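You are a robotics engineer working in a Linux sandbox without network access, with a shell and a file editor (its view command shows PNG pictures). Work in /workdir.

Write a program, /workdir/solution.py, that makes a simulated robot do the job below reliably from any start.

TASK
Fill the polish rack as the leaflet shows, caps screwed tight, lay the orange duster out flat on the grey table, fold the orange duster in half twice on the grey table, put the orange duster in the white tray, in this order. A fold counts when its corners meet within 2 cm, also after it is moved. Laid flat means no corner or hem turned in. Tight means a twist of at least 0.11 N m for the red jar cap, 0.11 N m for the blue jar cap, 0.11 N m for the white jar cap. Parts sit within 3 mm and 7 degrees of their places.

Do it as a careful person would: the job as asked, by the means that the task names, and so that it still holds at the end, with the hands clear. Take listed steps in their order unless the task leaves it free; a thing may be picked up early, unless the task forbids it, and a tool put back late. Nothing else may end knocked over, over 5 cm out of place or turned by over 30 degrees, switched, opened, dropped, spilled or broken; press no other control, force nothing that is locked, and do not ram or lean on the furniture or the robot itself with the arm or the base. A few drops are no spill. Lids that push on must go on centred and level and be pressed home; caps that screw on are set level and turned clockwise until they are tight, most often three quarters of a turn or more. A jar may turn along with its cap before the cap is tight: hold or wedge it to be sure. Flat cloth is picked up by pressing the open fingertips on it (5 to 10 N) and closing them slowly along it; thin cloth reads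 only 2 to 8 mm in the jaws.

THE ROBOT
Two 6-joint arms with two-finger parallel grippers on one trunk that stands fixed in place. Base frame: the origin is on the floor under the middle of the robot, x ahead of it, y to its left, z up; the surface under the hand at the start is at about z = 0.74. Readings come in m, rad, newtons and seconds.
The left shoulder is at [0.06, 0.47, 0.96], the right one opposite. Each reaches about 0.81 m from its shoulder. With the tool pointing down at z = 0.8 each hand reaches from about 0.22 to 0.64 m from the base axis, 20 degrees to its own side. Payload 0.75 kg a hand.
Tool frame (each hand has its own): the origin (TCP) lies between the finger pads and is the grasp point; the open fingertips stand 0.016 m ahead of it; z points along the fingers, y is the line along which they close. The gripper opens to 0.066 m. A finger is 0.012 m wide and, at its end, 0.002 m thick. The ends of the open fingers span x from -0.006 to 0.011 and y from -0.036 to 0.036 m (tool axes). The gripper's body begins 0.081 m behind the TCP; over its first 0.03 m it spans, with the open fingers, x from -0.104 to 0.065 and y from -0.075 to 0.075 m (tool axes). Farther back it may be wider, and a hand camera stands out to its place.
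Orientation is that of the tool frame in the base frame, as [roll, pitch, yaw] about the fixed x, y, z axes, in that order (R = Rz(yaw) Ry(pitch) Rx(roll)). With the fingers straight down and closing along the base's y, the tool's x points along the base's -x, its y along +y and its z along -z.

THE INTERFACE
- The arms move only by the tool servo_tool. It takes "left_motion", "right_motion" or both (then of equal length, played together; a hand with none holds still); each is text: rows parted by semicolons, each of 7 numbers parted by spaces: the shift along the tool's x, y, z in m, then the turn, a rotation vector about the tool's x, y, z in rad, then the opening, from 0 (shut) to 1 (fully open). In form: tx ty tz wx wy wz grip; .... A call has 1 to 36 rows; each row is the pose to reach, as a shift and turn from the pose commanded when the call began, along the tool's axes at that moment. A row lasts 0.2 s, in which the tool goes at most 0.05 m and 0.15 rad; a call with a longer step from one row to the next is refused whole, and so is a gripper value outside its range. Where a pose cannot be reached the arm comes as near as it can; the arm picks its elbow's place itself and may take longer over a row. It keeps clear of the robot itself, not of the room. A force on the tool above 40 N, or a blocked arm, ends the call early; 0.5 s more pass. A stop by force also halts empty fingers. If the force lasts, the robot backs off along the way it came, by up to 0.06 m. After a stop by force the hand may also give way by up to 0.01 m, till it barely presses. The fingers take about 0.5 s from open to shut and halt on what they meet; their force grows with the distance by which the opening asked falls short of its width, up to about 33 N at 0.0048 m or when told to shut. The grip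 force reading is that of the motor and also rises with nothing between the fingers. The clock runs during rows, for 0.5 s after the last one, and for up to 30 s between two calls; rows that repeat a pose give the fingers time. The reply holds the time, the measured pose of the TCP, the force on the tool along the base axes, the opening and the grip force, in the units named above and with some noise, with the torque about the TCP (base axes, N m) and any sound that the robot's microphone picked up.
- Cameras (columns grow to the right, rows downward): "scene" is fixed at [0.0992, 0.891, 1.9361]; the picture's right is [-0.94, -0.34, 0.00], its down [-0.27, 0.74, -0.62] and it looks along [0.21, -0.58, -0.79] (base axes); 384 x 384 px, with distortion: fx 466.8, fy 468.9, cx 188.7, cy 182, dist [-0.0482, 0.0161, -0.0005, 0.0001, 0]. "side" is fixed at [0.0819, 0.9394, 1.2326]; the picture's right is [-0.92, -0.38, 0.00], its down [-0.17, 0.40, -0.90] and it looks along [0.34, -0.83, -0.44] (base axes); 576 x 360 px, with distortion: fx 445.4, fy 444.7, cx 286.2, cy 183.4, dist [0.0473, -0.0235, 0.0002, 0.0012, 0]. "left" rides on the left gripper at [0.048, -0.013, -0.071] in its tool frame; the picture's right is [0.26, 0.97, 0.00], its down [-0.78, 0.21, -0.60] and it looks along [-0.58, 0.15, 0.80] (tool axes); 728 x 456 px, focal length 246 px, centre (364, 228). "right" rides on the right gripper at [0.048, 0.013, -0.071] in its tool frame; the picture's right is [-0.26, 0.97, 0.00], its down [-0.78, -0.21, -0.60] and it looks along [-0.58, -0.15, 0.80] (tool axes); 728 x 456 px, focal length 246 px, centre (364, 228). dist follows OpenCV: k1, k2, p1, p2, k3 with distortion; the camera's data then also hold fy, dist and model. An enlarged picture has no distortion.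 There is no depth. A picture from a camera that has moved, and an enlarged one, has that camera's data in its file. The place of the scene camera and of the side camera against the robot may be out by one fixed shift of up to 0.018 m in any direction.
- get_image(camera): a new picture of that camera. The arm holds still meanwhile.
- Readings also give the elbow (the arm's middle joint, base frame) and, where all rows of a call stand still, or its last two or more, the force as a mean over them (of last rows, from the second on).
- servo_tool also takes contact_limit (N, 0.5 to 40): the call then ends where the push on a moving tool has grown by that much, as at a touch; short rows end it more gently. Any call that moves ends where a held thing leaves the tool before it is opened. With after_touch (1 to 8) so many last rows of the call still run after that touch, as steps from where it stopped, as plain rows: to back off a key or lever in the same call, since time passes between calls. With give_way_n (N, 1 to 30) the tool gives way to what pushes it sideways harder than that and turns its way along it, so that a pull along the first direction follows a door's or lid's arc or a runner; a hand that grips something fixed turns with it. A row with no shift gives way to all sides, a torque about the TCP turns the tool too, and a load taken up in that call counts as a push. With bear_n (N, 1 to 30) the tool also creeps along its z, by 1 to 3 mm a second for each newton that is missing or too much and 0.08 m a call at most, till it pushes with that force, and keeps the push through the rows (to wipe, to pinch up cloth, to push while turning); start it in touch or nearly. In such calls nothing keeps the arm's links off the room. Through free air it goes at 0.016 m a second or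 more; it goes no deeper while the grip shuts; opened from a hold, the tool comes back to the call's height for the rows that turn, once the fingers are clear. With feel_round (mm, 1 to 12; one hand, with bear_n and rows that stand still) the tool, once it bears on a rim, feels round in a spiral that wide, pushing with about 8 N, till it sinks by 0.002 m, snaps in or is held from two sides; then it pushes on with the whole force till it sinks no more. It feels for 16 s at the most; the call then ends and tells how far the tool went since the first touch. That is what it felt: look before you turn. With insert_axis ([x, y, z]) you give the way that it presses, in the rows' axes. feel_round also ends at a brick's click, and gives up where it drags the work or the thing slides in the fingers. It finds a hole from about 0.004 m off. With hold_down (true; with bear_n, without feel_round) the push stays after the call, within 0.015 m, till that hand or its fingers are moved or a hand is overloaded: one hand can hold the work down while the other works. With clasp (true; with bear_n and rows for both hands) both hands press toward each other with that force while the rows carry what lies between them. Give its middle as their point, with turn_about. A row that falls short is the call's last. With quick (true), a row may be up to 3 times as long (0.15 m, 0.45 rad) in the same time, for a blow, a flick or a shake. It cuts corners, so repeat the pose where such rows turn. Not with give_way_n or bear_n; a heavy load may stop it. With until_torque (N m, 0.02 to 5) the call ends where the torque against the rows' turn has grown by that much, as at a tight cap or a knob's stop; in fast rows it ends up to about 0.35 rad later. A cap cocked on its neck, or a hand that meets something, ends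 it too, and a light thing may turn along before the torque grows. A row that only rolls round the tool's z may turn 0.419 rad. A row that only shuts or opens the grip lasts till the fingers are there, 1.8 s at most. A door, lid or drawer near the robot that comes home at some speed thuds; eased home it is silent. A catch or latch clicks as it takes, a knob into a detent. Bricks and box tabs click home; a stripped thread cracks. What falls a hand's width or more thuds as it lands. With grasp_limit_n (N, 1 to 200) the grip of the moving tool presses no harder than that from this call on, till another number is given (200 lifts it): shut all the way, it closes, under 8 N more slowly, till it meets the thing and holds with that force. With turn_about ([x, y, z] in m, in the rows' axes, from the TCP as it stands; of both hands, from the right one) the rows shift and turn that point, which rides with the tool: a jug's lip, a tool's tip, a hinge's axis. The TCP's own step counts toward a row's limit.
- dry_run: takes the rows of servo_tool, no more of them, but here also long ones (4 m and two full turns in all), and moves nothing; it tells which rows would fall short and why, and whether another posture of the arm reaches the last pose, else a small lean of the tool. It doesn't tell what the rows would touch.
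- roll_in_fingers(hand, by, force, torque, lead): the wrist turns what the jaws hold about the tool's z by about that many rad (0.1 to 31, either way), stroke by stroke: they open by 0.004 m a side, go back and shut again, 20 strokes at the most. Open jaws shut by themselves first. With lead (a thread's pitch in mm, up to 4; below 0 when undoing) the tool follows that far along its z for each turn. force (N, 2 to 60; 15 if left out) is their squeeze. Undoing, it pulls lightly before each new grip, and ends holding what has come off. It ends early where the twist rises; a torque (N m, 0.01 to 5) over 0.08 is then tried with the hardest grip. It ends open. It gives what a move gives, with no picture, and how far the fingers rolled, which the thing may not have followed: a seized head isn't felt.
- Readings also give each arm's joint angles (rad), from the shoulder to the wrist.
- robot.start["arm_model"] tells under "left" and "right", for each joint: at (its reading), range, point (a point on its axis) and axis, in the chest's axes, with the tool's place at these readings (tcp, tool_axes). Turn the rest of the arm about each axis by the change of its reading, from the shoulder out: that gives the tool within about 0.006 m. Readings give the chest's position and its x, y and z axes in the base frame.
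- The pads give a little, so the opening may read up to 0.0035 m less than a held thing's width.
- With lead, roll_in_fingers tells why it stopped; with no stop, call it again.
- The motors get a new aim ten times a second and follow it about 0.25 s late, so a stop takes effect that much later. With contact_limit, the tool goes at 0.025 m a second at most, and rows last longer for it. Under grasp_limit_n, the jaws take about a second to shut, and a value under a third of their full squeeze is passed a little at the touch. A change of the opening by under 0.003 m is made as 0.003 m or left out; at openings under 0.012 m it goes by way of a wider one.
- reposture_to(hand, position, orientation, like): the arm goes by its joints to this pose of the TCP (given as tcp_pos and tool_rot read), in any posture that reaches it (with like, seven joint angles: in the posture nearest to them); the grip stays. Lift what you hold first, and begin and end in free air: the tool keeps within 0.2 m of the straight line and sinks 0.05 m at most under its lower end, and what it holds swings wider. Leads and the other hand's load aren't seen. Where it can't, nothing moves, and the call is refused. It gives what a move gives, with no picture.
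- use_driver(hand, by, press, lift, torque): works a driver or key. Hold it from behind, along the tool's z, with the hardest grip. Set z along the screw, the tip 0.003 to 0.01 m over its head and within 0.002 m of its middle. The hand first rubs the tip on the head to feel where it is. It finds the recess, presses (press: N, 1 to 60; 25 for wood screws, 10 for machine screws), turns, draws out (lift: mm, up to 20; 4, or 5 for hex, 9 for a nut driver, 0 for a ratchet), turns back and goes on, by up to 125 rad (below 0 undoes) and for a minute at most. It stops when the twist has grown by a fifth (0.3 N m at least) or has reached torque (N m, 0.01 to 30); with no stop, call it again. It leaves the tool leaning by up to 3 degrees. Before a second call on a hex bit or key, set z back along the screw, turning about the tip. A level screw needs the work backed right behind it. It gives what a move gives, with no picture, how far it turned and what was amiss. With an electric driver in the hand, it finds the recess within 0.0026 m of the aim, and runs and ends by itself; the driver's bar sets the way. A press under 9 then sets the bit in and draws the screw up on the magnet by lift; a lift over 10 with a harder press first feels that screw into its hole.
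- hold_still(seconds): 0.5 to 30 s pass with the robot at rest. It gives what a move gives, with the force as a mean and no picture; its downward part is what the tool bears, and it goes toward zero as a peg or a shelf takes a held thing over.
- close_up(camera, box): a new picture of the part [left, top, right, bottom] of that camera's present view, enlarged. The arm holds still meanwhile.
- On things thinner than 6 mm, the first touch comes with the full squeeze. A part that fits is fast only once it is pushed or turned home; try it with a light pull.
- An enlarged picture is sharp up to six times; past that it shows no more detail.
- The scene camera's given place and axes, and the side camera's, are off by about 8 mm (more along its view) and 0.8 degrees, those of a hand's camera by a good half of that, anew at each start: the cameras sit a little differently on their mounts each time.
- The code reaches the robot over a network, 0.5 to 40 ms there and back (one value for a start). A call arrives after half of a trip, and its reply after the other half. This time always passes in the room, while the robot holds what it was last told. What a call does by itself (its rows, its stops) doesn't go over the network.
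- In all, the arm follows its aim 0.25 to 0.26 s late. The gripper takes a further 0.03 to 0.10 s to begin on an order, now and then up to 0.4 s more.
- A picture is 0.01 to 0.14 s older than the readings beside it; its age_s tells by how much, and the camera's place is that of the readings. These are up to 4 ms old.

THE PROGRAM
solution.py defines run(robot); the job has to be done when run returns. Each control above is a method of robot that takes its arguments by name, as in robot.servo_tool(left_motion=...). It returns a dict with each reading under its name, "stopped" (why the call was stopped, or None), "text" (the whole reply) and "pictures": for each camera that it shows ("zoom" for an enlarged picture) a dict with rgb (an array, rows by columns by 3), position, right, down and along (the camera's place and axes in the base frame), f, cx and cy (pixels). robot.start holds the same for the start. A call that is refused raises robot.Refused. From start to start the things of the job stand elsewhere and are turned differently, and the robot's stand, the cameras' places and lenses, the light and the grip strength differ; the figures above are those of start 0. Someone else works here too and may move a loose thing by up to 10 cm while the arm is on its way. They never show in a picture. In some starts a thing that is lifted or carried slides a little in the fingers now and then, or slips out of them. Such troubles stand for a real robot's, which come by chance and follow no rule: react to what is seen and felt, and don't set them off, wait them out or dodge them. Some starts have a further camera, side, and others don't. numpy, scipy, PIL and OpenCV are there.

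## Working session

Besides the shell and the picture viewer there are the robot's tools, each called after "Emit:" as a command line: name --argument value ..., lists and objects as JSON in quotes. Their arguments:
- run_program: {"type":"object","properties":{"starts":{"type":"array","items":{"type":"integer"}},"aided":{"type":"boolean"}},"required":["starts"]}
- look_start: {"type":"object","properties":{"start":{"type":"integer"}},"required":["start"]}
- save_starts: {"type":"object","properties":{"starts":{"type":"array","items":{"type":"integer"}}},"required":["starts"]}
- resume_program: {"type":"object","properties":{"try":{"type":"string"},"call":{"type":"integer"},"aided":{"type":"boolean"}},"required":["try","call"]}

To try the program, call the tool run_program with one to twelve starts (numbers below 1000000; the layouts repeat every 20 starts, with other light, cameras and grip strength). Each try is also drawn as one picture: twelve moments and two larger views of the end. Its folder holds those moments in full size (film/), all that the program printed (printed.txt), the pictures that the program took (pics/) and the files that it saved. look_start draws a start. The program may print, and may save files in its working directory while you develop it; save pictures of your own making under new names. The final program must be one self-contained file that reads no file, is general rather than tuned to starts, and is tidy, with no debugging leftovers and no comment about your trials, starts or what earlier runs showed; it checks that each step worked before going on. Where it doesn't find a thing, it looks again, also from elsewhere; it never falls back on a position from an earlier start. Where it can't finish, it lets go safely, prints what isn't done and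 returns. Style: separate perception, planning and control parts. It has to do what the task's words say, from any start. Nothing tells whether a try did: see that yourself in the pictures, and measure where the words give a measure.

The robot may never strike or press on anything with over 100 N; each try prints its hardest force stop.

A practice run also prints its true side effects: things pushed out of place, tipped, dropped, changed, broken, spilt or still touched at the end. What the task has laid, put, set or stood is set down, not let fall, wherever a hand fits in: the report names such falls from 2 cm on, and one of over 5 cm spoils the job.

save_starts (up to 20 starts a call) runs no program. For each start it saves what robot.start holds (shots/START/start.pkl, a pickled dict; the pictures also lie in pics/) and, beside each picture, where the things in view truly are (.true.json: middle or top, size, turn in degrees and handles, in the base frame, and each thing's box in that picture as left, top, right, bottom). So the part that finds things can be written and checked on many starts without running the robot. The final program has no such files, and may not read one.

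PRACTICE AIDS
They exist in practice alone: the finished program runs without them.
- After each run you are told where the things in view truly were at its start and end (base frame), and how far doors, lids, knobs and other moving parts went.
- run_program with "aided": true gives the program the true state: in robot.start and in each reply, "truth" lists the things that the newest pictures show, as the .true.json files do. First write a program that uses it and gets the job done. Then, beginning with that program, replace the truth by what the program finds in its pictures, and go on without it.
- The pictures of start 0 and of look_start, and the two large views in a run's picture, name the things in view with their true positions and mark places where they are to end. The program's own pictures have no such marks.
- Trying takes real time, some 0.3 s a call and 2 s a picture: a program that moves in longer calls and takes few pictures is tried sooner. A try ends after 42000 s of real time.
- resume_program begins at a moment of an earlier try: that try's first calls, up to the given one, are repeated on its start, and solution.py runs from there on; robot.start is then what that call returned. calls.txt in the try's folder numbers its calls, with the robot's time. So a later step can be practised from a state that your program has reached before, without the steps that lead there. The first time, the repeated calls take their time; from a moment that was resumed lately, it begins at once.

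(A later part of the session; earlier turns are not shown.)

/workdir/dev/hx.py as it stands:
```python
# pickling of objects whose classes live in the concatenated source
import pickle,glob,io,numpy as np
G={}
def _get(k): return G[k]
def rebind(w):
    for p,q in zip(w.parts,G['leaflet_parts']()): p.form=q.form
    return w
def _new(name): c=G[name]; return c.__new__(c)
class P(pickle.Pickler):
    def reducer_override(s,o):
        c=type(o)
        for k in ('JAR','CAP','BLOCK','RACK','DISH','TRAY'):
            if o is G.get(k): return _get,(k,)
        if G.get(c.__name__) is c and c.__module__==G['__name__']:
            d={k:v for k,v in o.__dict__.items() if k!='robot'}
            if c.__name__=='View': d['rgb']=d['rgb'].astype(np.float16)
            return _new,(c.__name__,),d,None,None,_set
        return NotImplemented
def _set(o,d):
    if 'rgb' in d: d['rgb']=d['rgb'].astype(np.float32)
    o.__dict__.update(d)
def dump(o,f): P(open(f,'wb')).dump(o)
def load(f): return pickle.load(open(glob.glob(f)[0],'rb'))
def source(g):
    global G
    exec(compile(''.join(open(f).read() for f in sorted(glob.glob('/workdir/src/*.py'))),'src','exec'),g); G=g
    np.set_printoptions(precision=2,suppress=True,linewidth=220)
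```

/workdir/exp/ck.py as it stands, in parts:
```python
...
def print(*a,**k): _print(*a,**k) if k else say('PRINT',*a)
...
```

```bash
cd /workdir && python - <<'E'
import sys,glob; sys.path.insert(0,'dev')
import hx; hx.source(globals())
fs=[f for f in sorted(glob.glob('runs/100_start523/v/*.pkl')) if 596<int(f[-8:-4])<626]
ims=[cv2.resize(hx.load(f).rgb[...,::-1].astype(np.uint8),(520,326)) for f in fs[:5]]
e=cv2.imread(sorted(glob.glob('runs/100_start523/film/*'))[-1]); print(e.shape); ims.append(cv2.resize(e,(520,326)))
ims+=[ims[0]*0]*(-len(ims)%3)
cv2.imwrite('view/m.png',np.vstack([np.hstack(ims[i:i+3]) for i in range(0,len(ims),3)])); print(fs)
E
```

```text
(400, 640, 3)
['runs/100_start523/v/0598.pkl', 'runs/100_start523/v/0600.pkl', 'runs/100_start523/v/0602.pkl', 'runs/100_start523/v/0618.pkl', 'runs/100_start523/v/0620.pkl']
```

View /workdir/view/m.png

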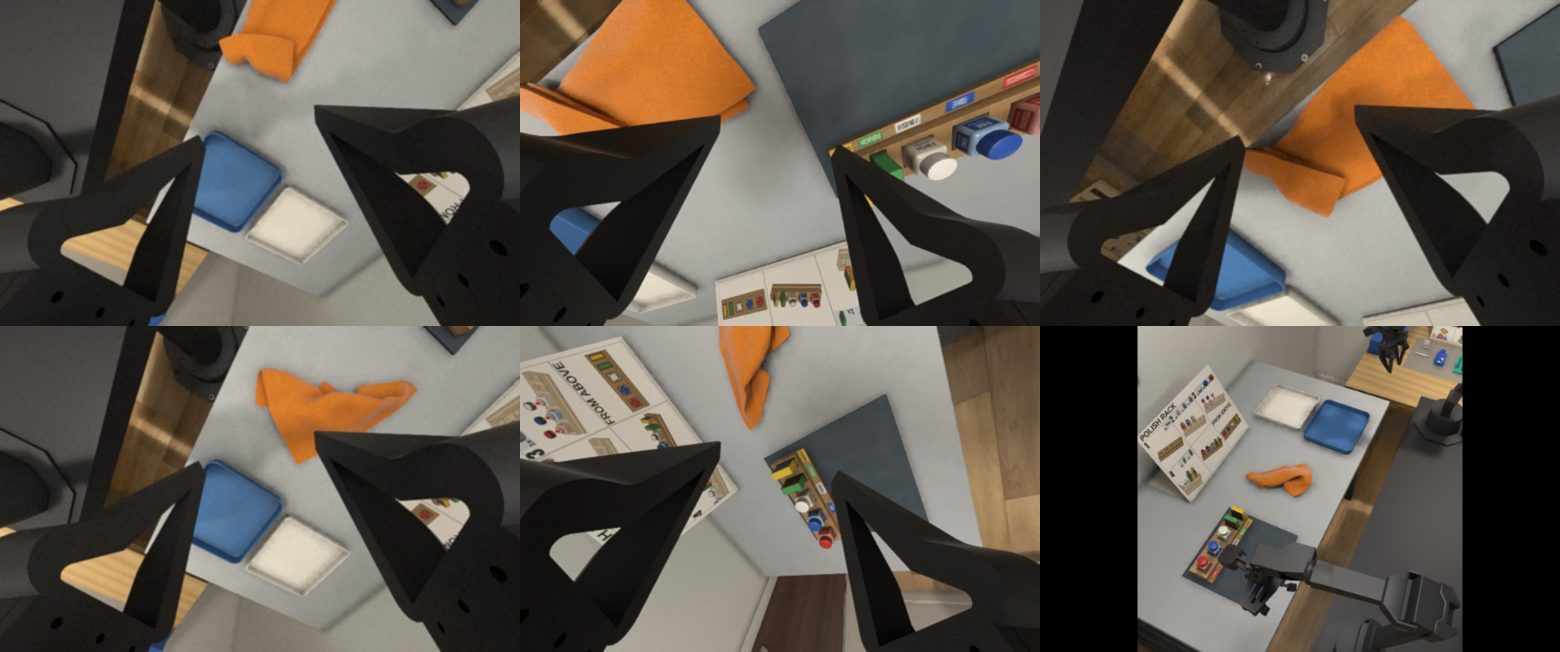

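```bash
cd /workdir && wc -l src/*.py && cat src/a_geometry.py src/b_control.py
```

```text
   126 src/a_geometry.py
   269 src/b_control.py
   294 src/c_views.py
    76 src/d_rack.py
   157 src/e_parts.py
    39 src/f_table.py
   132 src/g_cloth.py
    75 src/h_plan.py
   123 src/i_grips.py
   110 src/i_hands.py
    82 src/j_job.py
   273 src/k_rack_job.py
   418 src/l_cloth_job.py
    19 src/m_run.py
  2193 total
"""Fill the polish rack, then spread, fold and put away the duster.

The file has five parts: geometry, control, perception, planning and the job itself.
Lengths are in metres and angles in radians. Poses are 4 x 4 matrices in the base frame.
"""
import contextlib
import copy
import itertools
from dataclasses import dataclass

import cv2
import numpy as np
from scipy.optimize import least_squares
from scipy.spatial.transform import Rotation

# ======================================================================================
# Geometry
# ======================================================================================

X, Y, Z = np.eye(3)
TABLE = 0.74
MAT = TABLE + 0.006
FINGERTIP = 0.016
FULL_OPENING = 0.066


class Setback(Exception):
    """A step did not work out."""


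def rot(vector):
    return cv2.Rodrigues(np.asarray(vector, float))[0]


def rotvec(matrix):
    return Rotation.from_matrix(matrix).as_rotvec()


def pose(rotation=np.eye(3), position=(0, 0, 0)):
    frame = np.eye(4)
    frame[:3, :3], frame[:3, 3] = rotation, position
    return frame


def nudge(twist):
    """The pose given by three shifts and a rotation vector."""
    return pose(rot(twist[3:6]), twist[:3])


def inv(frame):
    return pose(frame[:3, :3].T, -frame[:3, :3].T @ frame[:3, 3])


def apply(frame, points):
    return np.asarray(points, float) @ frame[:3, :3].T + frame[:3, 3]


def shifted(frame, shift):
    return pose(frame[:3, :3], frame[:3, 3] + shift)


def norm(vectors):
    return np.linalg.norm(vectors, axis=-1)


def unit(vectors):
    return vectors / np.maximum(norm(vectors), 1e-12)[..., None]


def wrap(angle, period=2 * np.pi):
    return (angle + period / 2) % period - period / 2


def angle_between(a, b):
    return np.arccos(np.clip(unit(a) @ unit(b), -1, 1))


def turning(a, b):
    """The least rotation that takes the direction a to the direction b."""
    return rot(unit(np.cross(a, b)) * angle_between(a, b))


def bearing(vector):
    return np.arctan2(vector[1], vector[0])


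def heading(angle):
    return np.array([np.cos(angle), np.sin(angle), 0.0])


def at_height(point, z):
    return np.array([point[0], point[1], z])


def downward(yaw=0.0, lean=0.0, toward=None):
    """Fingers down and turned by yaw, then leaned so that they point to the bearing `toward`."""
    toward = yaw if toward is None else toward
    return rot(lean * heading(toward - np.pi / 2)) @ rot(yaw * Z) @ np.diag([-1.0, 1.0, -1.0])


def rectangle(x, y, length, width, z):
    return np.array([[x + a * length / 2, y + b * width / 2, z] for a, b in ((-1, -1), (1, -1), (1, 1), (-1, 1))])


def ring(radius, z):
    return np.array([radius * heading(angle) + z * Z for angle in np.linspace(0, 2 * np.pi, 40, endpoint=False)])


def rounded_box(length, width, height, radius):
    """Points on a box with rounded edges that stands on the origin."""
    octant = unit(np.array(list(itertools.product(range(3), repeat=3))[1:], float))
    corner = np.array([length, width, height]) / 2 - radius + radius * octant
    return np.vstack([corner * signs for signs in itertools.product((-1, 1), repeat=3)]) + height / 2 * Z


def along_outline(corners, spacing):
    """Evenly spread points on a closed polygon, and the polygon's direction at each."""
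    sides = np.roll(corners, -1, axis=0) - corners
    ends = np.cumsum(norm(sides))
    count = max(4, round(ends[-1] / spacing))
    way = (np.arange(count) + 0.5) * ends[-1] / count
    side = np.searchsorted(ends, way)
    directions = unit(sides[side])
    return corners[side] + sides[side] - directions * (ends[side] - way)[:, None], directions


# ======================================================================================
# Control
# ======================================================================================

JOINTS = [0, 1, 3, 4, 5, 6]
FRICTION = np.array([2.0, 15.0, 6.5, 1.5, 3.0, 2.0]) / 1000
ROW_SECONDS = 0.2
MOST_ROWS = 27


class Arm:
    """One arm's kinematics, its calibration and its latest readings."""

    def __init__(self, side, start):
        model = start["arm_model"][side]
        points = np.array(model["point"])[JOINTS] + start["chest position"]
        self.side = side
        self.sense = np.sign(model["axis"][0][2])
        self.shoulder = points[1]
        self.upper = norm(points[2] - points[1])
        self.fore = norm(points[4] - points[2])
        self.hand = norm(np.add(model["tcp"], start["chest position"]) - points[4])
        self.crook = angle_between(points[2] - points[1], Z) * np.sign(points[2][0] - points[1][0]) - model["at"][1]
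        self.low, self.high = np.array(model["range"])[JOINTS].T + [[0.04], [-0.04]]
        self.low[2], self.low[4] = self.crook + 0.3, 0.15
        self.errors = np.zeros(15)
        self.lag, self.friction, self.reversals = np.zeros(6), FRICTION, np.zeros(6)
        self.read(start)
        self.grip = min(1.0, self.opening / FULL_OPENING)
        self.mount = inv(self.reported) @ camera_pose(start["pictures"][side])

    def read(self, reply):
        turn = Rotation.from_euler("xyz", reply[self.side + "_tool_rot"]).as_matrix()
        self.reported = pose(turn, reply[self.side + "_tcp_pos"])
        self.joints = self.inverse(self.reported)
        self.opening = reply[self.side + "_opening"]
        self.force = np.array(reply[self.side + "_ft_force"])
        self.twist = reply[self.side + "_moment"][2]

    def forward(self, q):
        waist = rot(self.sense * q[0] * Z)
        elbow = self.shoulder + waist @ rot((q[1] + self.crook) * Y) @ Z * self.upper
        forearm = waist @ rot((q[1] + q[2]) * Y)
        tool = forearm @ rot(self.sense * q[3] * Z) @ rot(q[4] * Y) @ rot(self.sense * q[5] * Z)
        return pose(tool, elbow + forearm[:, 2] * self.fore + tool[:, 2] * self.hand)

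    def inverse(self, frame):
        wrist = frame[:3, 3] - self.hand * frame[:3, 2] - self.shoulder
        cosine = (wrist @ wrist - self.upper ** 2 - self.fore ** 2) / (2 * self.upper * self.fore)
        bend = np.arccos(np.clip(cosine, -1, 1))
        rise = angle_between(wrist, Z) - np.arctan2(self.fore * np.sin(bend), self.upper + self.fore * np.cos(bend))
        rest = (rot(bearing(wrist) * Z) @ rot((rise + bend) * Y)).T @ frame[:3, :3]
        return np.array([self.sense * bearing(wrist), rise - self.crook, bend + self.crook,
                         self.sense * bearing(rest[:, 2]), angle_between(rest[:, 2], Z),
                         self.sense * np.arctan2(rest[2, 1], -rest[2, 0])])

    def true_tool(self, joints, errors):
        """The errors are six joint offsets, a shift of the whole arm and a twist of the camera's mount."""
        return shifted(self.forward(joints + errors[:6]), errors[6:9])

    def true_mount(self, errors):
        return nudge(errors[9:]) @ self.mount

    @property
    def tool(self):
        return self.true_tool(self.joints, self.errors)

    def solve(self, frame):
        """The joint readings at which the tool truly has this pose."""
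        return self.inverse(shifted(frame, -self.errors[6:9])) - self.errors[:6]

    def reaches(self, frame, margin=0.05):
        joints = self.solve(frame)
        return bool(np.all(joints > self.low + margin) and np.all(joints < self.high - margin)
                    and abs(joints[3]) < 1.7)

    def bearing_to(self, point):
        return bearing(np.asarray(point)[:2] - self.shoulder[:2])

    def route(self, frames, count):
        """Joint readings for `count` even steps along straight lines through the frames."""
        frames = [self.tool, *frames]
        rolls = [self.solve(frame)[5] for frame in frames]
        route = []
        for progress in np.linspace(0, len(frames) - 1, count + 1)[1:]:
            k = min(int(progress), len(frames) - 2)
            a, b, share = frames[k], frames[k + 1], progress - k
            turn = rot(rotvec(turning(a[:3, 2], b[:3, 2])) * share) @ a[:3, :3]
            joints = self.solve(pose(turn, a[:3, 3] + share * (b[:3, 3] - a[:3, 3])))
            joints[5] = rolls[k] + share * (rolls[k + 1] - rolls[k])
            route.append(np.clip(joints, self.low, self.high))
        return np.array(route)

    def rows_for_one_call(self, route):
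        """How much of a route fits in one call, whose rows must neither turn too far nor need too much halving."""
        turns = [self.forward(joints)[:3, :3] for joints in [self.joints, *route[:MOST_ROWS]]]
        whole, steps = (norm([rotvec(a.T @ b) for a, b in pairs]) for pairs in (itertools.product(turns[:1], turns[1:]), zip(turns, turns[1:])))
        rows = np.cumsum(2 ** np.ceil(np.log2(np.maximum(steps / 0.135, 1))))
        return max(1, int(np.sum((np.maximum.accumulate(whole) < 2.0) & (rows <= MOST_ROWS))))

    def lead(self, route):
        """How far each command has to run ahead of the route to overcome the joints' friction."""
        resting = np.abs(route - self.joints).max(axis=0) < 0.0003
        lag, leads = np.where(resting, np.clip(self.lag, -self.friction / 2, self.friction / 2), self.lag), []
        for step in np.diff(np.vstack([self.joints, route]), axis=0):
            lag = np.clip(lag + step * self.friction / 0.0008, -self.friction, self.friction)
            leads.append(lag)
        return np.array(leads)

    def note_arrival(self, start, former_lag, goal, lead):
        """Corrects the lag after a free move, and learns the friction from short moves in which a joint turned back."""
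        short = np.abs(goal - start).max() < 0.12
        if short:
            turned_back = former_lag * lead < -0.3 * self.friction ** 2
            self.reversals = self.reversals + turned_back
            gain = turned_back * np.maximum(0.15, 1 / (1.5 + self.reversals))
            overshoot = (self.joints - goal) * np.sign(lead)
            self.friction = np.clip(self.friction - gain * overshoot, 0.001, 2 * FRICTION + 0.003)
        expected = np.clip(np.where(np.abs(self.joints - start) > 0.003, np.sign(lead), self.lag), -self.friction, self.friction)
        self.lag = expected + 0.25 * short * (self.lag - expected)

    def aimed(self, point, target, way):
        """The pose that has a point of the tool at the target, after a shift along the way and a swing across it.

        The swing is left to the wrist, which has less friction than the shoulder and the elbow.
        """
        joints = self.solve(shifted(self.tool, (target - apply(self.tool, point)) @ way * way))
        bend = joints[2] - self.joints[2]
        if abs(bend) < 0.014:
            joints += bend * np.array([0, 0.5, -1, 0, 0.5, 0])
        return self.swung(self.true_tool(joints, self.errors), point, target)

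    def swung(self, frame, point, target):
        """A pose turned about the wrist so that a point of the tool lies in line with the target."""
        here, wrist = apply(frame, [point, -self.hand * Z])
        swing = turning(here - wrist, target - wrist)
        return pose(swing, wrist - swing @ wrist) @ frame


class Body:
    """Both arms: turns poses into the robot's calls and keeps the readings up to date."""

    def __init__(self, robot):
        self.robot = robot
        self.left, self.right = self.arms = [Arm(side, robot.start) for side in ("left", "right")]

    def call(self, control, **arguments):
        try:
            reply = getattr(self.robot, control)(**arguments)
        except self.robot.Refused as refusal:
            raise Setback(f"{control} was refused: {refusal}") from refusal
        if "left_tcp_pos" in reply:
            for arm in self.arms:
                arm.read(reply)
        return reply

    def servo(self, rows, **options):
        """Plays rows of seven numbers, given for each arm; steps that are too long are halved."""
        tables = np.array([[[0, 0, 0, 0, 0, 0, arm.grip], *table] for arm, table in rows.items()])
        while True:
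            steps = np.diff(tables, axis=1)
            long = np.flatnonzero(np.any((norm(steps[..., :3]) > 0.049) | (norm(steps[..., 3:6]) > 0.147), axis=0))
            if not len(long):
                break
            tables = np.insert(tables, long + 1, tables[:, long] + steps[:, long] / 2, axis=1)
        motions = {arm.side + "_motion": "; ".join(" ".join(f"{value:.5f}" for value in row) for row in table[1:])
                   for arm, table in zip(rows, tables)}
        aims = [arm.inverse(arm.forward(arm.joints + arm.lag) @ nudge(table[-1])) for arm, table in zip(rows, tables)]
        reply = self.call("servo_tool", **motions, **options)
        for arm, table, aim in zip(rows, tables, aims):
            arm.grip, arm.lag = table[-1, 6], np.zeros(6) if reply["stopped"] else wrap(aim - arm.joints)
        return reply

    def play(self, routes, grip=None, rest=0, pressing=False, **options):
        """Follows joint routes; returns why the robot stopped early, if it did."""
        while len(next(iter(routes.values()))):
            count = min(arm.rows_for_one_call(route) for arm, route in routes.items())
            rows, moves = {}, {}
            for arm, route in routes.items():
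                leads = arm.lead(route[:count])
                origin = inv(arm.forward(arm.joints + arm.lag))
                steps = [origin @ arm.forward(joints) for joints in route[:count] + leads]
                steps += steps[-1:] * (rest if count == len(route) else 0)
                rows[arm] = [[*step[:3, 3], *rotvec(step[:3, :3]), arm.grip if grip is None else grip] for step in steps]
                moves[arm] = arm.joints, arm.lag, route[count - 1], leads[-1]
            stopped = self.servo(rows, **options)["stopped"]
            if stopped:
                return stopped
            for arm in [] if pressing else routes:
                arm.note_arrival(*moves[arm])
            routes = {arm: route[count:] for arm, route in routes.items()}
        return None

    def follow(self, paths, speed=0.19, turn_rate=0.6, **options):
        """Takes each arm through its list of poses, all arms in step."""
        count = 1
        for arm, frames in paths.items():
            if not all(arm.reaches(frame, margin=-0.02) for frame in frames):
                raise Setback(f"the {arm.side} hand cannot reach {np.round(frames[-1][:3, 3], 3)}")
            tools = [arm.forward(joints) for joints in [arm.joints, *arm.route(frames, 6 * len(frames))]]
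            for a, b in zip(tools, tools[1:]):
                seconds = max(norm(b[:3, 3] - a[:3, 3]) / speed, norm(rotvec(a[:3, :3].T @ b[:3, :3])) / turn_rate)
                count = max(count, int(np.ceil(6 * seconds / ROW_SECONDS)))
        count *= len(frames)
        return self.play({arm: arm.route(frames, count) for arm, frames in paths.items()}, **options)

    def move(self, goals, **options):
        return self.follow({arm: [frame] for arm, frame in goals.items()}, **options)

    def line_up(self, arm, point, target, way, within=0.0008):
        """Brings a point of the tool onto the line that runs along the way through the target."""
        for _ in range(4):
            miss = target - apply(arm.tool, point)
            across = miss - miss @ way * way
            if norm(across) < within:
                return
            self.move({arm: arm.aimed(point, target - miss + across, way)}, rest=1)

    def creep(self, arm, point, target, way, gaps):
        """Takes a point of the tool along the way to a target, pausing at the gaps; returns how far it fell short."""
        for gap in gaps:
            if (target - apply(arm.tool, point)) @ way > gap + 0.001:
                self.move({arm: arm.aimed(point, target - gap * way, way)}, speed=0.03, rest=1)
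            if (target - apply(arm.tool, point)) @ way > gap + 0.007:
                break
        return (target - apply(arm.tool, point)) @ way

    def stir_down(self, arm, point, target):
        """Lowers a point of the tool to a target in small circles, so that it does not stick on a chamfer."""
        start, goal = arm.joints, arm.solve(arm.aimed(point, target, -Z))
        route = []
        for k, share in enumerate(np.linspace(0, 1, MOST_ROWS - 1)[1:]):
            frame = arm.true_tool(start + share * (goal - start), arm.errors)
            offset = 0.0018 * heading(0.4 * np.pi * k) * (share < 1)
            route.append(arm.solve(arm.swung(frame, point, apply(frame, point) + offset)))
        self.play({arm: np.array(route)}, rest=1, pressing=True)
        return (apply(arm.tool, point) - target)[2]

    def warm_up(self, arm):
        """Moves to and fro a little, from which the arm learns its joints' friction."""
        for shift in [[0.006, 0.008, 0.012], [-0.006, -0.008, -0.012]] * 3:
            self.move({arm: shifted(arm.tool, shift)}, speed=0.03, rest=1)

    def feel_in(self, arm):
        """Presses straight down and feels round until the held thing sinks into the hole under it."""
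        axis = [float(value) for value in -arm.reported[2, :3]]
        self.servo({arm: [[0, 0, 0, 0, 0, 0, arm.grip]] * 3}, bear_n=6, feel_round=3, insert_axis=axis)
        arm.lag = np.zeros(6)

    def roll(self, arm, angle, lead=0.0, pace=0.14, **options):
        """Rolls the tool clockwise, advancing by `lead` for each radian; returns whether the robot stopped it."""
        angles = np.linspace(0, angle, int(abs(angle) / pace) + 2)[1:]
        return bool(self.servo({arm: [[0, 0, lead * turn, 0, 0, turn, arm.grip] for turn in angles]}, **options)["stopped"])

    def set_grip(self, arms, opening, rows=2, **options):
        """Moves only the fingers, to an opening in metres."""
        grip = float(np.clip(opening / FULL_OPENING, 0, 1))
        return self.servo({arm: [[0, 0, 0, 0, 0, 0, grip]] * rows for arm in arms}, **options)

    def look(self, arm, points=None, margin=0.02):
        """A picture from the hand's camera, enlarged round the points if any are given."""
        if points is None:
            picture = self.call("get_image", camera=arm.side)["pictures"][arm.side]
        else:
            box = zoom_box(arm.tool @ arm.true_mount(arm.errors), points, margin)
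            picture = self.call("close_up", camera=arm.side, box=box)["pictures"]["zoom"]
        return View(picture, arm)
```

```bash
cd /workdir && cat src/i_hands.py src/i_grips.py src/h_plan.py
```

```text
# The hand as boxes in the tool's frame: the rail, the camera, the bracket, the wrist, the fingers' roots and their ends.
HAND = np.array([[[-40, -78, -125], [40, 78, -81]], [[30, -30, -110], [66, 30, -65]], [[-112, -35, -180], [-30, 35, -95]],
                 [[-45, -45, -260], [45, 45, -125]], [[-16, -55, -81], [16, 55, -30]], [[-8, -35, -30], [8, 35, 16]]]) / 1000
HAND_SKIN = np.array([low + (high - low) * [a, b, c] for low, high in HAND for a in np.linspace(0, 1, 4)
                      for b in np.linspace(0, 1, 4) for c in (0, 0.5, 1) if {0, 1} & {a, b}])
LEANS = np.array(sorted(([a, b, 0] for a in np.arange(-15, 16) * 0.08 for b in np.arange(-15, 16) * 0.08), key=norm))
UPRIGHT = np.zeros(3)
PINCH_WIDTH = 0.042
STAND = (pose(), (0.35, 1.3, 0.855))


def tip_of(frame):
    return apply(frame, FINGERTIP * Z)


def yaw_of(frame):
    return bearing(-turning(frame[:3, 2], -Z) @ frame[:3, 0])


def lean_of(frame):
    """A level vector that points the way the fingers lean and is as long as the lean's angle."""
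    return unit(frame[:3, 2] * [1, 1, 0]) * angle_between(frame[:3, 2], -Z)


def at_tip(tip, yaw, lean):
    turn = downward(yaw, norm(lean), bearing(lean))
    return pose(turn, tip - FINGERTIP * turn[:, 2])


def hand_gap(a, b):
    """The least distance between two hands."""
    points = np.vstack([apply(inv(a) @ b, HAND_SKIN), apply(inv(b) @ a, HAND_SKIN)])[:, None]
    return norm(np.maximum(np.maximum(HAND[:, 0] - points, points - HAND[:, 1]), 0)).min()


def usable(arm, frame, boxes):
    """Whether a pose is in reach, with the wrist well bent and the hand clear of the robot's stand, the table and the boxes."""
    if not (arm.reaches(frame, 0.08) and arm.solve(frame)[4] > 0.3):
        return False
    body = apply(frame, HAND_SKIN[HAND_SKIN[:, 2] < -0.02])
    return body[:, 2].min() > TABLE + 0.004 and clearance(body, [STAND, *boxes]) > 0.008


def stances(arm, tip, yaw, lean, boxes, count=40):
    """The usable poses with the fingertips at a point that lean most nearly as wished, each with a cost."""
    frames = ((extra @ extra, at_tip(tip, yaw, lean + extra)) for extra in LEANS if norm(lean + extra) < 1.2)
    found = list(itertools.islice((option for option in frames if usable(arm, option[1], boxes)), count))
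    if not found:
        raise Setback(f"the {arm.side} hand cannot reach {np.round(tip, 2)}")
    return found


def pinch_stances(arm, inner, inward, slack, width, boxes, turn=0.0, tilts=(0.0,)):
    """Poses with one fingertip at `inner` and the other outward of it, give or take `slack`, each with a cost.

    The wrist keeps room for a later `turn`. A tilt makes the fingers point that much inward.
    """
    found = []
    for stray, half in itertools.product(np.unique(np.linspace(-slack, slack, 9)), (-np.pi / 2, np.pi / 2)):
        closing = heading(bearing(inward) + stray)
        tip, yaw = inner - width / 2 * closing, bearing(closing) + half
        roll = wrap(yaw - arm.bearing_to(tip))
        if clearance([inner, inner - width * closing], boxes) < 0.014:
            continue
        for lean, tilt in itertools.product(np.arange(-0.6, 0.95, 0.1), tilts) if max(abs(roll), abs(roll + turn)) < 2.4 else []:
            frame = at_tip(tip, yaw, lean * heading(yaw) + tilt * closing)
            if usable(arm, frame, boxes) and arm.reaches(shifted(frame, 0.06 * Z)):
                found.append((0.6 * stray ** 2 + 0.5 * lean ** 2 + 2 * abs(tilt - tilts[0]) + 0.05 * (abs(roll) + abs(roll + turn)), frame))
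    if not found:
        raise Setback(f"the {arm.side} hand cannot pinch at {np.round(inner, 2)}")
    return found


def within_reach(arm, point):
    """The point, or else the nearest one that the arm can hold its fingertips at."""
    outward = (point - arm.shoulder) * [1, 1, 0]
    return point - unit(outward) * max(0, norm(outward) - np.interp(point[2], [TABLE, TABLE + 0.2, TABLE + 0.4], [0.67, 0.75, 0.71]))


def cheapest(options):
    """From each arm's (cost, pose) options, the cheapest choice in which the hands keep apart; also gives its cost."""
    for choice in sorted(itertools.product(*options.values()), key=lambda choice: sum(cost for cost, _ in choice)):
        frames = [frame for _, frame in choice]
        if len(frames) == 1 or hand_gap(*frames) > 0.04:
            return dict(zip(options, frames)), sum(cost for cost, _ in choice)
    raise Setback("the hands would be in each other's way")


def plan_hem_pinch(arms, spread, boxes):
    """Chooses two places on the crumpled duster for the hands, if there are any.

    Returns the hands' poses, how far apart to draw them, and how far left of the hem's middle they then are.
    """
    best = (0,)
    for merit, handles, length in spread.handle_pairs()[:8]:
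        for sense in (1, -1):
            span = sense * (handles[0][0] - handles[1][0])
            turn = wrap(np.pi / 2 - bearing(span))
            if abs(turn) > 1.8 or merit < best[0]:
                continue
            try:
                frames, cost = cheapest({arm: pinch_stances(arm, *handle, PINCH_WIDTH, boxes, turn, (0, 0.15))
                                         for arm, handle in zip(arms, handles[::sense])})
            except Setback:
                continue
            offset = 0 if length else sense * max(0, 0.225 - norm(span)) / 2
            best = max(best, (merit * np.exp(-0.2 * cost - 0.05 * abs(turn)), frames, length, offset), key=lambda plan: plan[0])
    return best[1:]


PAD = np.array([0.002, 0.0, FINGERTIP])
PALM = np.array(list(itertools.product(np.linspace(-0.104, 0.065, 9), np.linspace(-0.075, 0.075, 7), [-0.081])))


def hand_points(opening):
    """Points all over the fingers and the underside of the gripper's body."""
    depths = np.r_[FINGERTIP, np.arange(0.012, -0.06, -0.006)]
    halves, thicknesses = (np.interp(-depths, -FINGER[:, 0], FINGER[:, k]) for k in (1, 2))
    fingers = [[PAD[0] + x * half, side * (opening / 2 + y * thick), z] for z, half, thick in zip(depths, halves, thicknesses)
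               for x in (-1, 0, 1) for y in (0, 0.5, 1) for side in (-1, 1)]
    return np.vstack([fingers, PALM])


def clearance(points, boxes):
    """The least distance from the points to any of the (frame, size) boxes, which stand on their frames."""
    gaps = [norm(np.maximum(np.abs(apply(inv(frame), points) - size[2] / 2 * Z) - np.divide(size, 2), 0)).min(initial=1.0)
            for frame, size in boxes]
    return min(gaps, default=1.0)


@dataclass
class Grip:
    """A way to hold a part: the tool's pose in the part's frame, the width held and the jaws' opening beforehand."""
    tool: np.ndarray
    width: float
    opening: float


def grips_on(form):
    """The ways to take a part by its sides, each with a cost."""
    quarters = max(4, form.turns)
    for k, lean, play in itertools.product(range(quarters), (0, -0.2, 0.2, -0.4, 0.4), (0.012, 0.007)):
        turn = downward(2 * np.pi * k / quarters, lean)
        width = form.size[1 - k % 2]
        pinched = (form.shoulder - form.bite / 2) * Z
        pad = FINGERTIP * Z if form is CAP else PAD
        tool = pose(turn, pinched - turn @ (pad - (form.bite / 2 - 0.004 * abs(lean)) * Z))
        yield abs(lean) + 30 * (0.012 - play) + 2 * (width > 0.04), Grip(tool, width, width + play)


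def squared_in_jaws(held, grip):
    """A part's pose in the tool's frame once the flat jaws have centred it and turned it square."""
    middle = apply(grip.tool, PAD - 0.008 * Z)
    turn = turning(held[:3, :3] @ grip.tool[:3, 1], Y) @ held[:3, :3]
    return pose(turn, apply(held, middle) * [1, 0, 1] - turn @ middle)


def nearest_reachable(arm, frame):
    """The pose itself, or else the same with the fingers leaned outward as little as will do."""
    for lean in np.arange(0, 1.0, 0.04):
        turn = rot(lean * heading(arm.bearing_to(frame[:3, 3]) - np.pi / 2)) @ frame[:3, :3]
        leaned = pose(turn, apply(frame, PAD) - turn @ PAD)
        if arm.reaches(leaned, 0.01):
            return leaned
    raise Setback(f"the {arm.side} hand cannot reach {np.round(frame[:3, 3], 2)}")


def posture_cost(arm, frame):
    """Grows toward the end of the arm's reach and of the wrist's roll; endless where the pose is out of reach."""
    if not (arm.reaches(frame, 0.03) and arm.reaches(shifted(frame, 0.05 * Z), -0.02)):
        return np.inf
    joints = arm.solve(frame)
    return 0.08 * joints[5] ** 2 + 2 * max(0, arm.low[2] + 0.35 - joints[2])


def crowding(tool, opening, boxes):
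    """Grows as the hand comes near any of the boxes; endless where it would touch."""
    gap = clearance(apply(tool, hand_points(opening)), boxes)
    return np.inf if gap < 0.0015 else 80 * max(0, 0.007 - gap)


def choose_turn(arm, form, seat, grip, roll, boxes):
    """The cost and pose of the best among the turns in which a held part fits its seat.

    Jaws that close across the rack are preferred, since a jar that catches on a rim then cannot swivel in them.
    """
    options = []
    for k in range(form.turns):
        turned = seat @ pose(rot(2 * np.pi * k / form.turns * Z))
        tool = turned @ grip.tool
        along = abs(tool[:3, 1] @ seat[:3, 1]) if form is JAR else 0.0
        options.append((posture_cost(arm, tool) + 0.1 * abs(arm.solve(tool)[5] - roll) + 0.7 * along, turned))
    options.sort(key=lambda option: option[0])
    return min(((cost + 0.5 * crowding(turned @ grip.tool, grip.width + 0.006, boxes), turned) for cost, turned in options[:4]),
               key=lambda option: option[0])


def choose_grip(arm, part, seat, boxes):
    """The best grip for taking a part and setting it into its seat."""
    best = (np.inf, None)
    for cost, grip in sorted(grips_on(part.form), key=lambda option: option[0]):
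        taking = part.frame @ grip.tool
        cost += posture_cost(arm, taking) + 6 * abs(taking[2, 1]) * (part.form is CAP)
        if cost < best[0]:
            cost += crowding(taking, grip.opening, boxes)
        if cost < best[0]:
            cost += choose_turn(arm, part.form, seat, grip, arm.solve(taking)[5], boxes)[0]
            best = min(best, (cost, grip), key=lambda option: option[0])
    if best[1] is None:
        raise Setback(f"there is no way to take the {part.name}")
    return best[1]


def lowest_crossing(arm, goal, load, boxes):
    """The lowest level way over to a goal on which the hand and its load (points in the tool's frame) keep clear."""
    here, ways = arm.tool, []
    points = np.vstack([load, hand_points(arm.opening)])
    across = np.cross(Z, goal[:3, 3] - here[:3, 3])
    for swerve in (0, -0.25, 0.25, -0.5, 0.5):
        middle = shifted(arm.true_tool(arm.route([goal], 2)[0], arm.errors), swerve * across)
        tools = [arm.true_tool(joints, arm.errors) for joints in arm.route([middle, goal], 16)]
        swept = np.vstack([apply(pose(tool[:3, :3], tool[:3, 3] * [1, 1, 0]), points) for tool in [here, *tools]])
        for z in np.arange(max(here[2, 3], goal[2, 3]), TABLE + 0.2, 0.005):
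            if clearance(swept[swept[:, 2] + z < TABLE + 0.09] + z * Z, boxes) > 0.011:
                break
        way = [pose(frame[:3, :3], at_height(frame[:3, 3], z)) for frame in (here, middle, goal)]
        if all(arm.reaches(frame, -0.02) for frame in way):
            ways.append((z + 0.02 * abs(swerve), way))
    if not ways:
        raise Setback("there is no clear way to the rack")
    return min(ways, key=lambda option: option[0])[1]


# ======================================================================================
# Planning
# ======================================================================================

SIGHT_LINE = unit(np.array([-0.23, 0.0, 1.0]))


def parking(arm):
    """Where a hand waits, high up and to its own side."""
    place = arm.shoulder + [0.22, -0.06 * arm.sense, 0.1]
    return pose(downward(arm.bearing_to(place)), place)


def looking_at(arm, target, turn, distance):
    """The tool pose of this orientation whose camera has the target in clear view past the fingers."""
    eye = arm.true_mount(arm.errors)[:3, 3]
    return pose(turn, target - turn @ (eye + SIGHT_LINE * distance))


def sight_test(arm):
    """A function that tells which points the camera would see from a tool pose, past the open fingers."""
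    mount = arm.true_mount(arm.errors)
    clear = cv2.erode(clear_of_fingers(mount, FULL_OPENING), np.ones((21, 21)))

    def in_sight(frame, points):
        columns, rows = np.clip(pinhole(frame @ mount, points), 0, PICTURE - 1).astype(int).T
        return clear[rows, columns] > 0

    return in_sight


def vantage(arm, points, side=None):
    """A pose from which the camera sees the points, from near by and steeply above, or from the given side."""
    centre, in_sight, options = np.mean(points, axis=0), sight_test(arm), []
    home = arm.bearing_to(centre)
    for lean, swing, roll, distance in itertools.product(np.arange(-0.3, 0.8, 0.12), (-0.8, 0, 0.8),
                                                         np.linspace(-1.6, 1.6, 9), (0.17, 0.22, 0.28, 0.35, 0.42)):
        frame = looking_at(arm, centre, downward(home + roll, lean, home + swing), distance)
        if frame[2, 3] > TABLE + 0.11 and frame[0, 3] > 0.2 and arm.reaches(frame):
            rays = unit(apply(frame, arm.mount[:3, 3]) - points)
            steepness = rays[:, 2] if side is None else np.maximum(rays @ unit(Z + 0.6 * side), 0)
            options.append((np.mean(in_sight(frame, points) * steepness ** 1.5) - 0.4 * distance - 0.02 * abs(roll), frame))
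    if not options:
        raise Setback(f"the {arm.side} hand cannot get a view of {np.round(centre, 2)}")
    return max(options, key=lambda option: option[0])[1]


def calibration_poses(arm, pattern, frame, count):
    """Poses that see the pattern and differ as much as possible in every joint."""
    centre, in_sight, options = frame[:3, 3], sight_test(arm), []
    marks = apply(frame, pattern.shape.edges(Z)[0][::12])
    steepest = 0.45 if norm(centre - arm.shoulder) < 0.7 else 0.8
    low, high = ([0.22, -0.55], [centre[0], 0.15]) if pattern is RACK else ([centre[0] - 0.08, -0.1], [centre[0] + 0.15, 0.15])
    draws = np.random.default_rng(0).uniform([*low, 0.14, -1.7, 0, -np.pi], [*high, 0.42, 1.7, steepest, np.pi], (12000, 6))
    for x, y, height, roll, lean, toward in draws:
        place = np.array([x, centre[1] + y, TABLE + height])
        tool = pose(downward(arm.bearing_to(place) + roll, lean, toward), place)
        if angle_between(place - centre, Z) < 1.0 and in_sight(tool, marks).mean() > 0.85 and arm.reaches(tool, 0.1):
            joints = arm.solve(tool)
            if abs(joints[3]) < 0.9 and 0.4 < joints[4] < 1.9:
                options.append((tool, joints * [2, 1.5, 1, 1.5, 1, 1], norm(place - centre) + 0.08))
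    if len(options) < count:
        raise Setback(f"the {arm.side} hand cannot get the {pattern.name} into view")
    nearest = min(distance for _, _, distance in options)
    postures = np.array([posture for _, posture, _ in options])
    merit = np.array([(nearest / distance) ** 0.7 for _, _, distance in options])
    chosen = [int(np.argmin(norm(postures - postures.mean(axis=0))))]
    while len(chosen) < count:
        chosen.append(int(np.argmax(merit * norm(postures[:, None] - postures[chosen]).min(axis=1))))
    tour = chosen[:1]
    while len(tour) < count:
        tour.append(min(set(chosen) - set(tour), key=lambda k: norm(postures[k] - postures[tour[-1]])))
    return [options[k][0] for k in tour]
```

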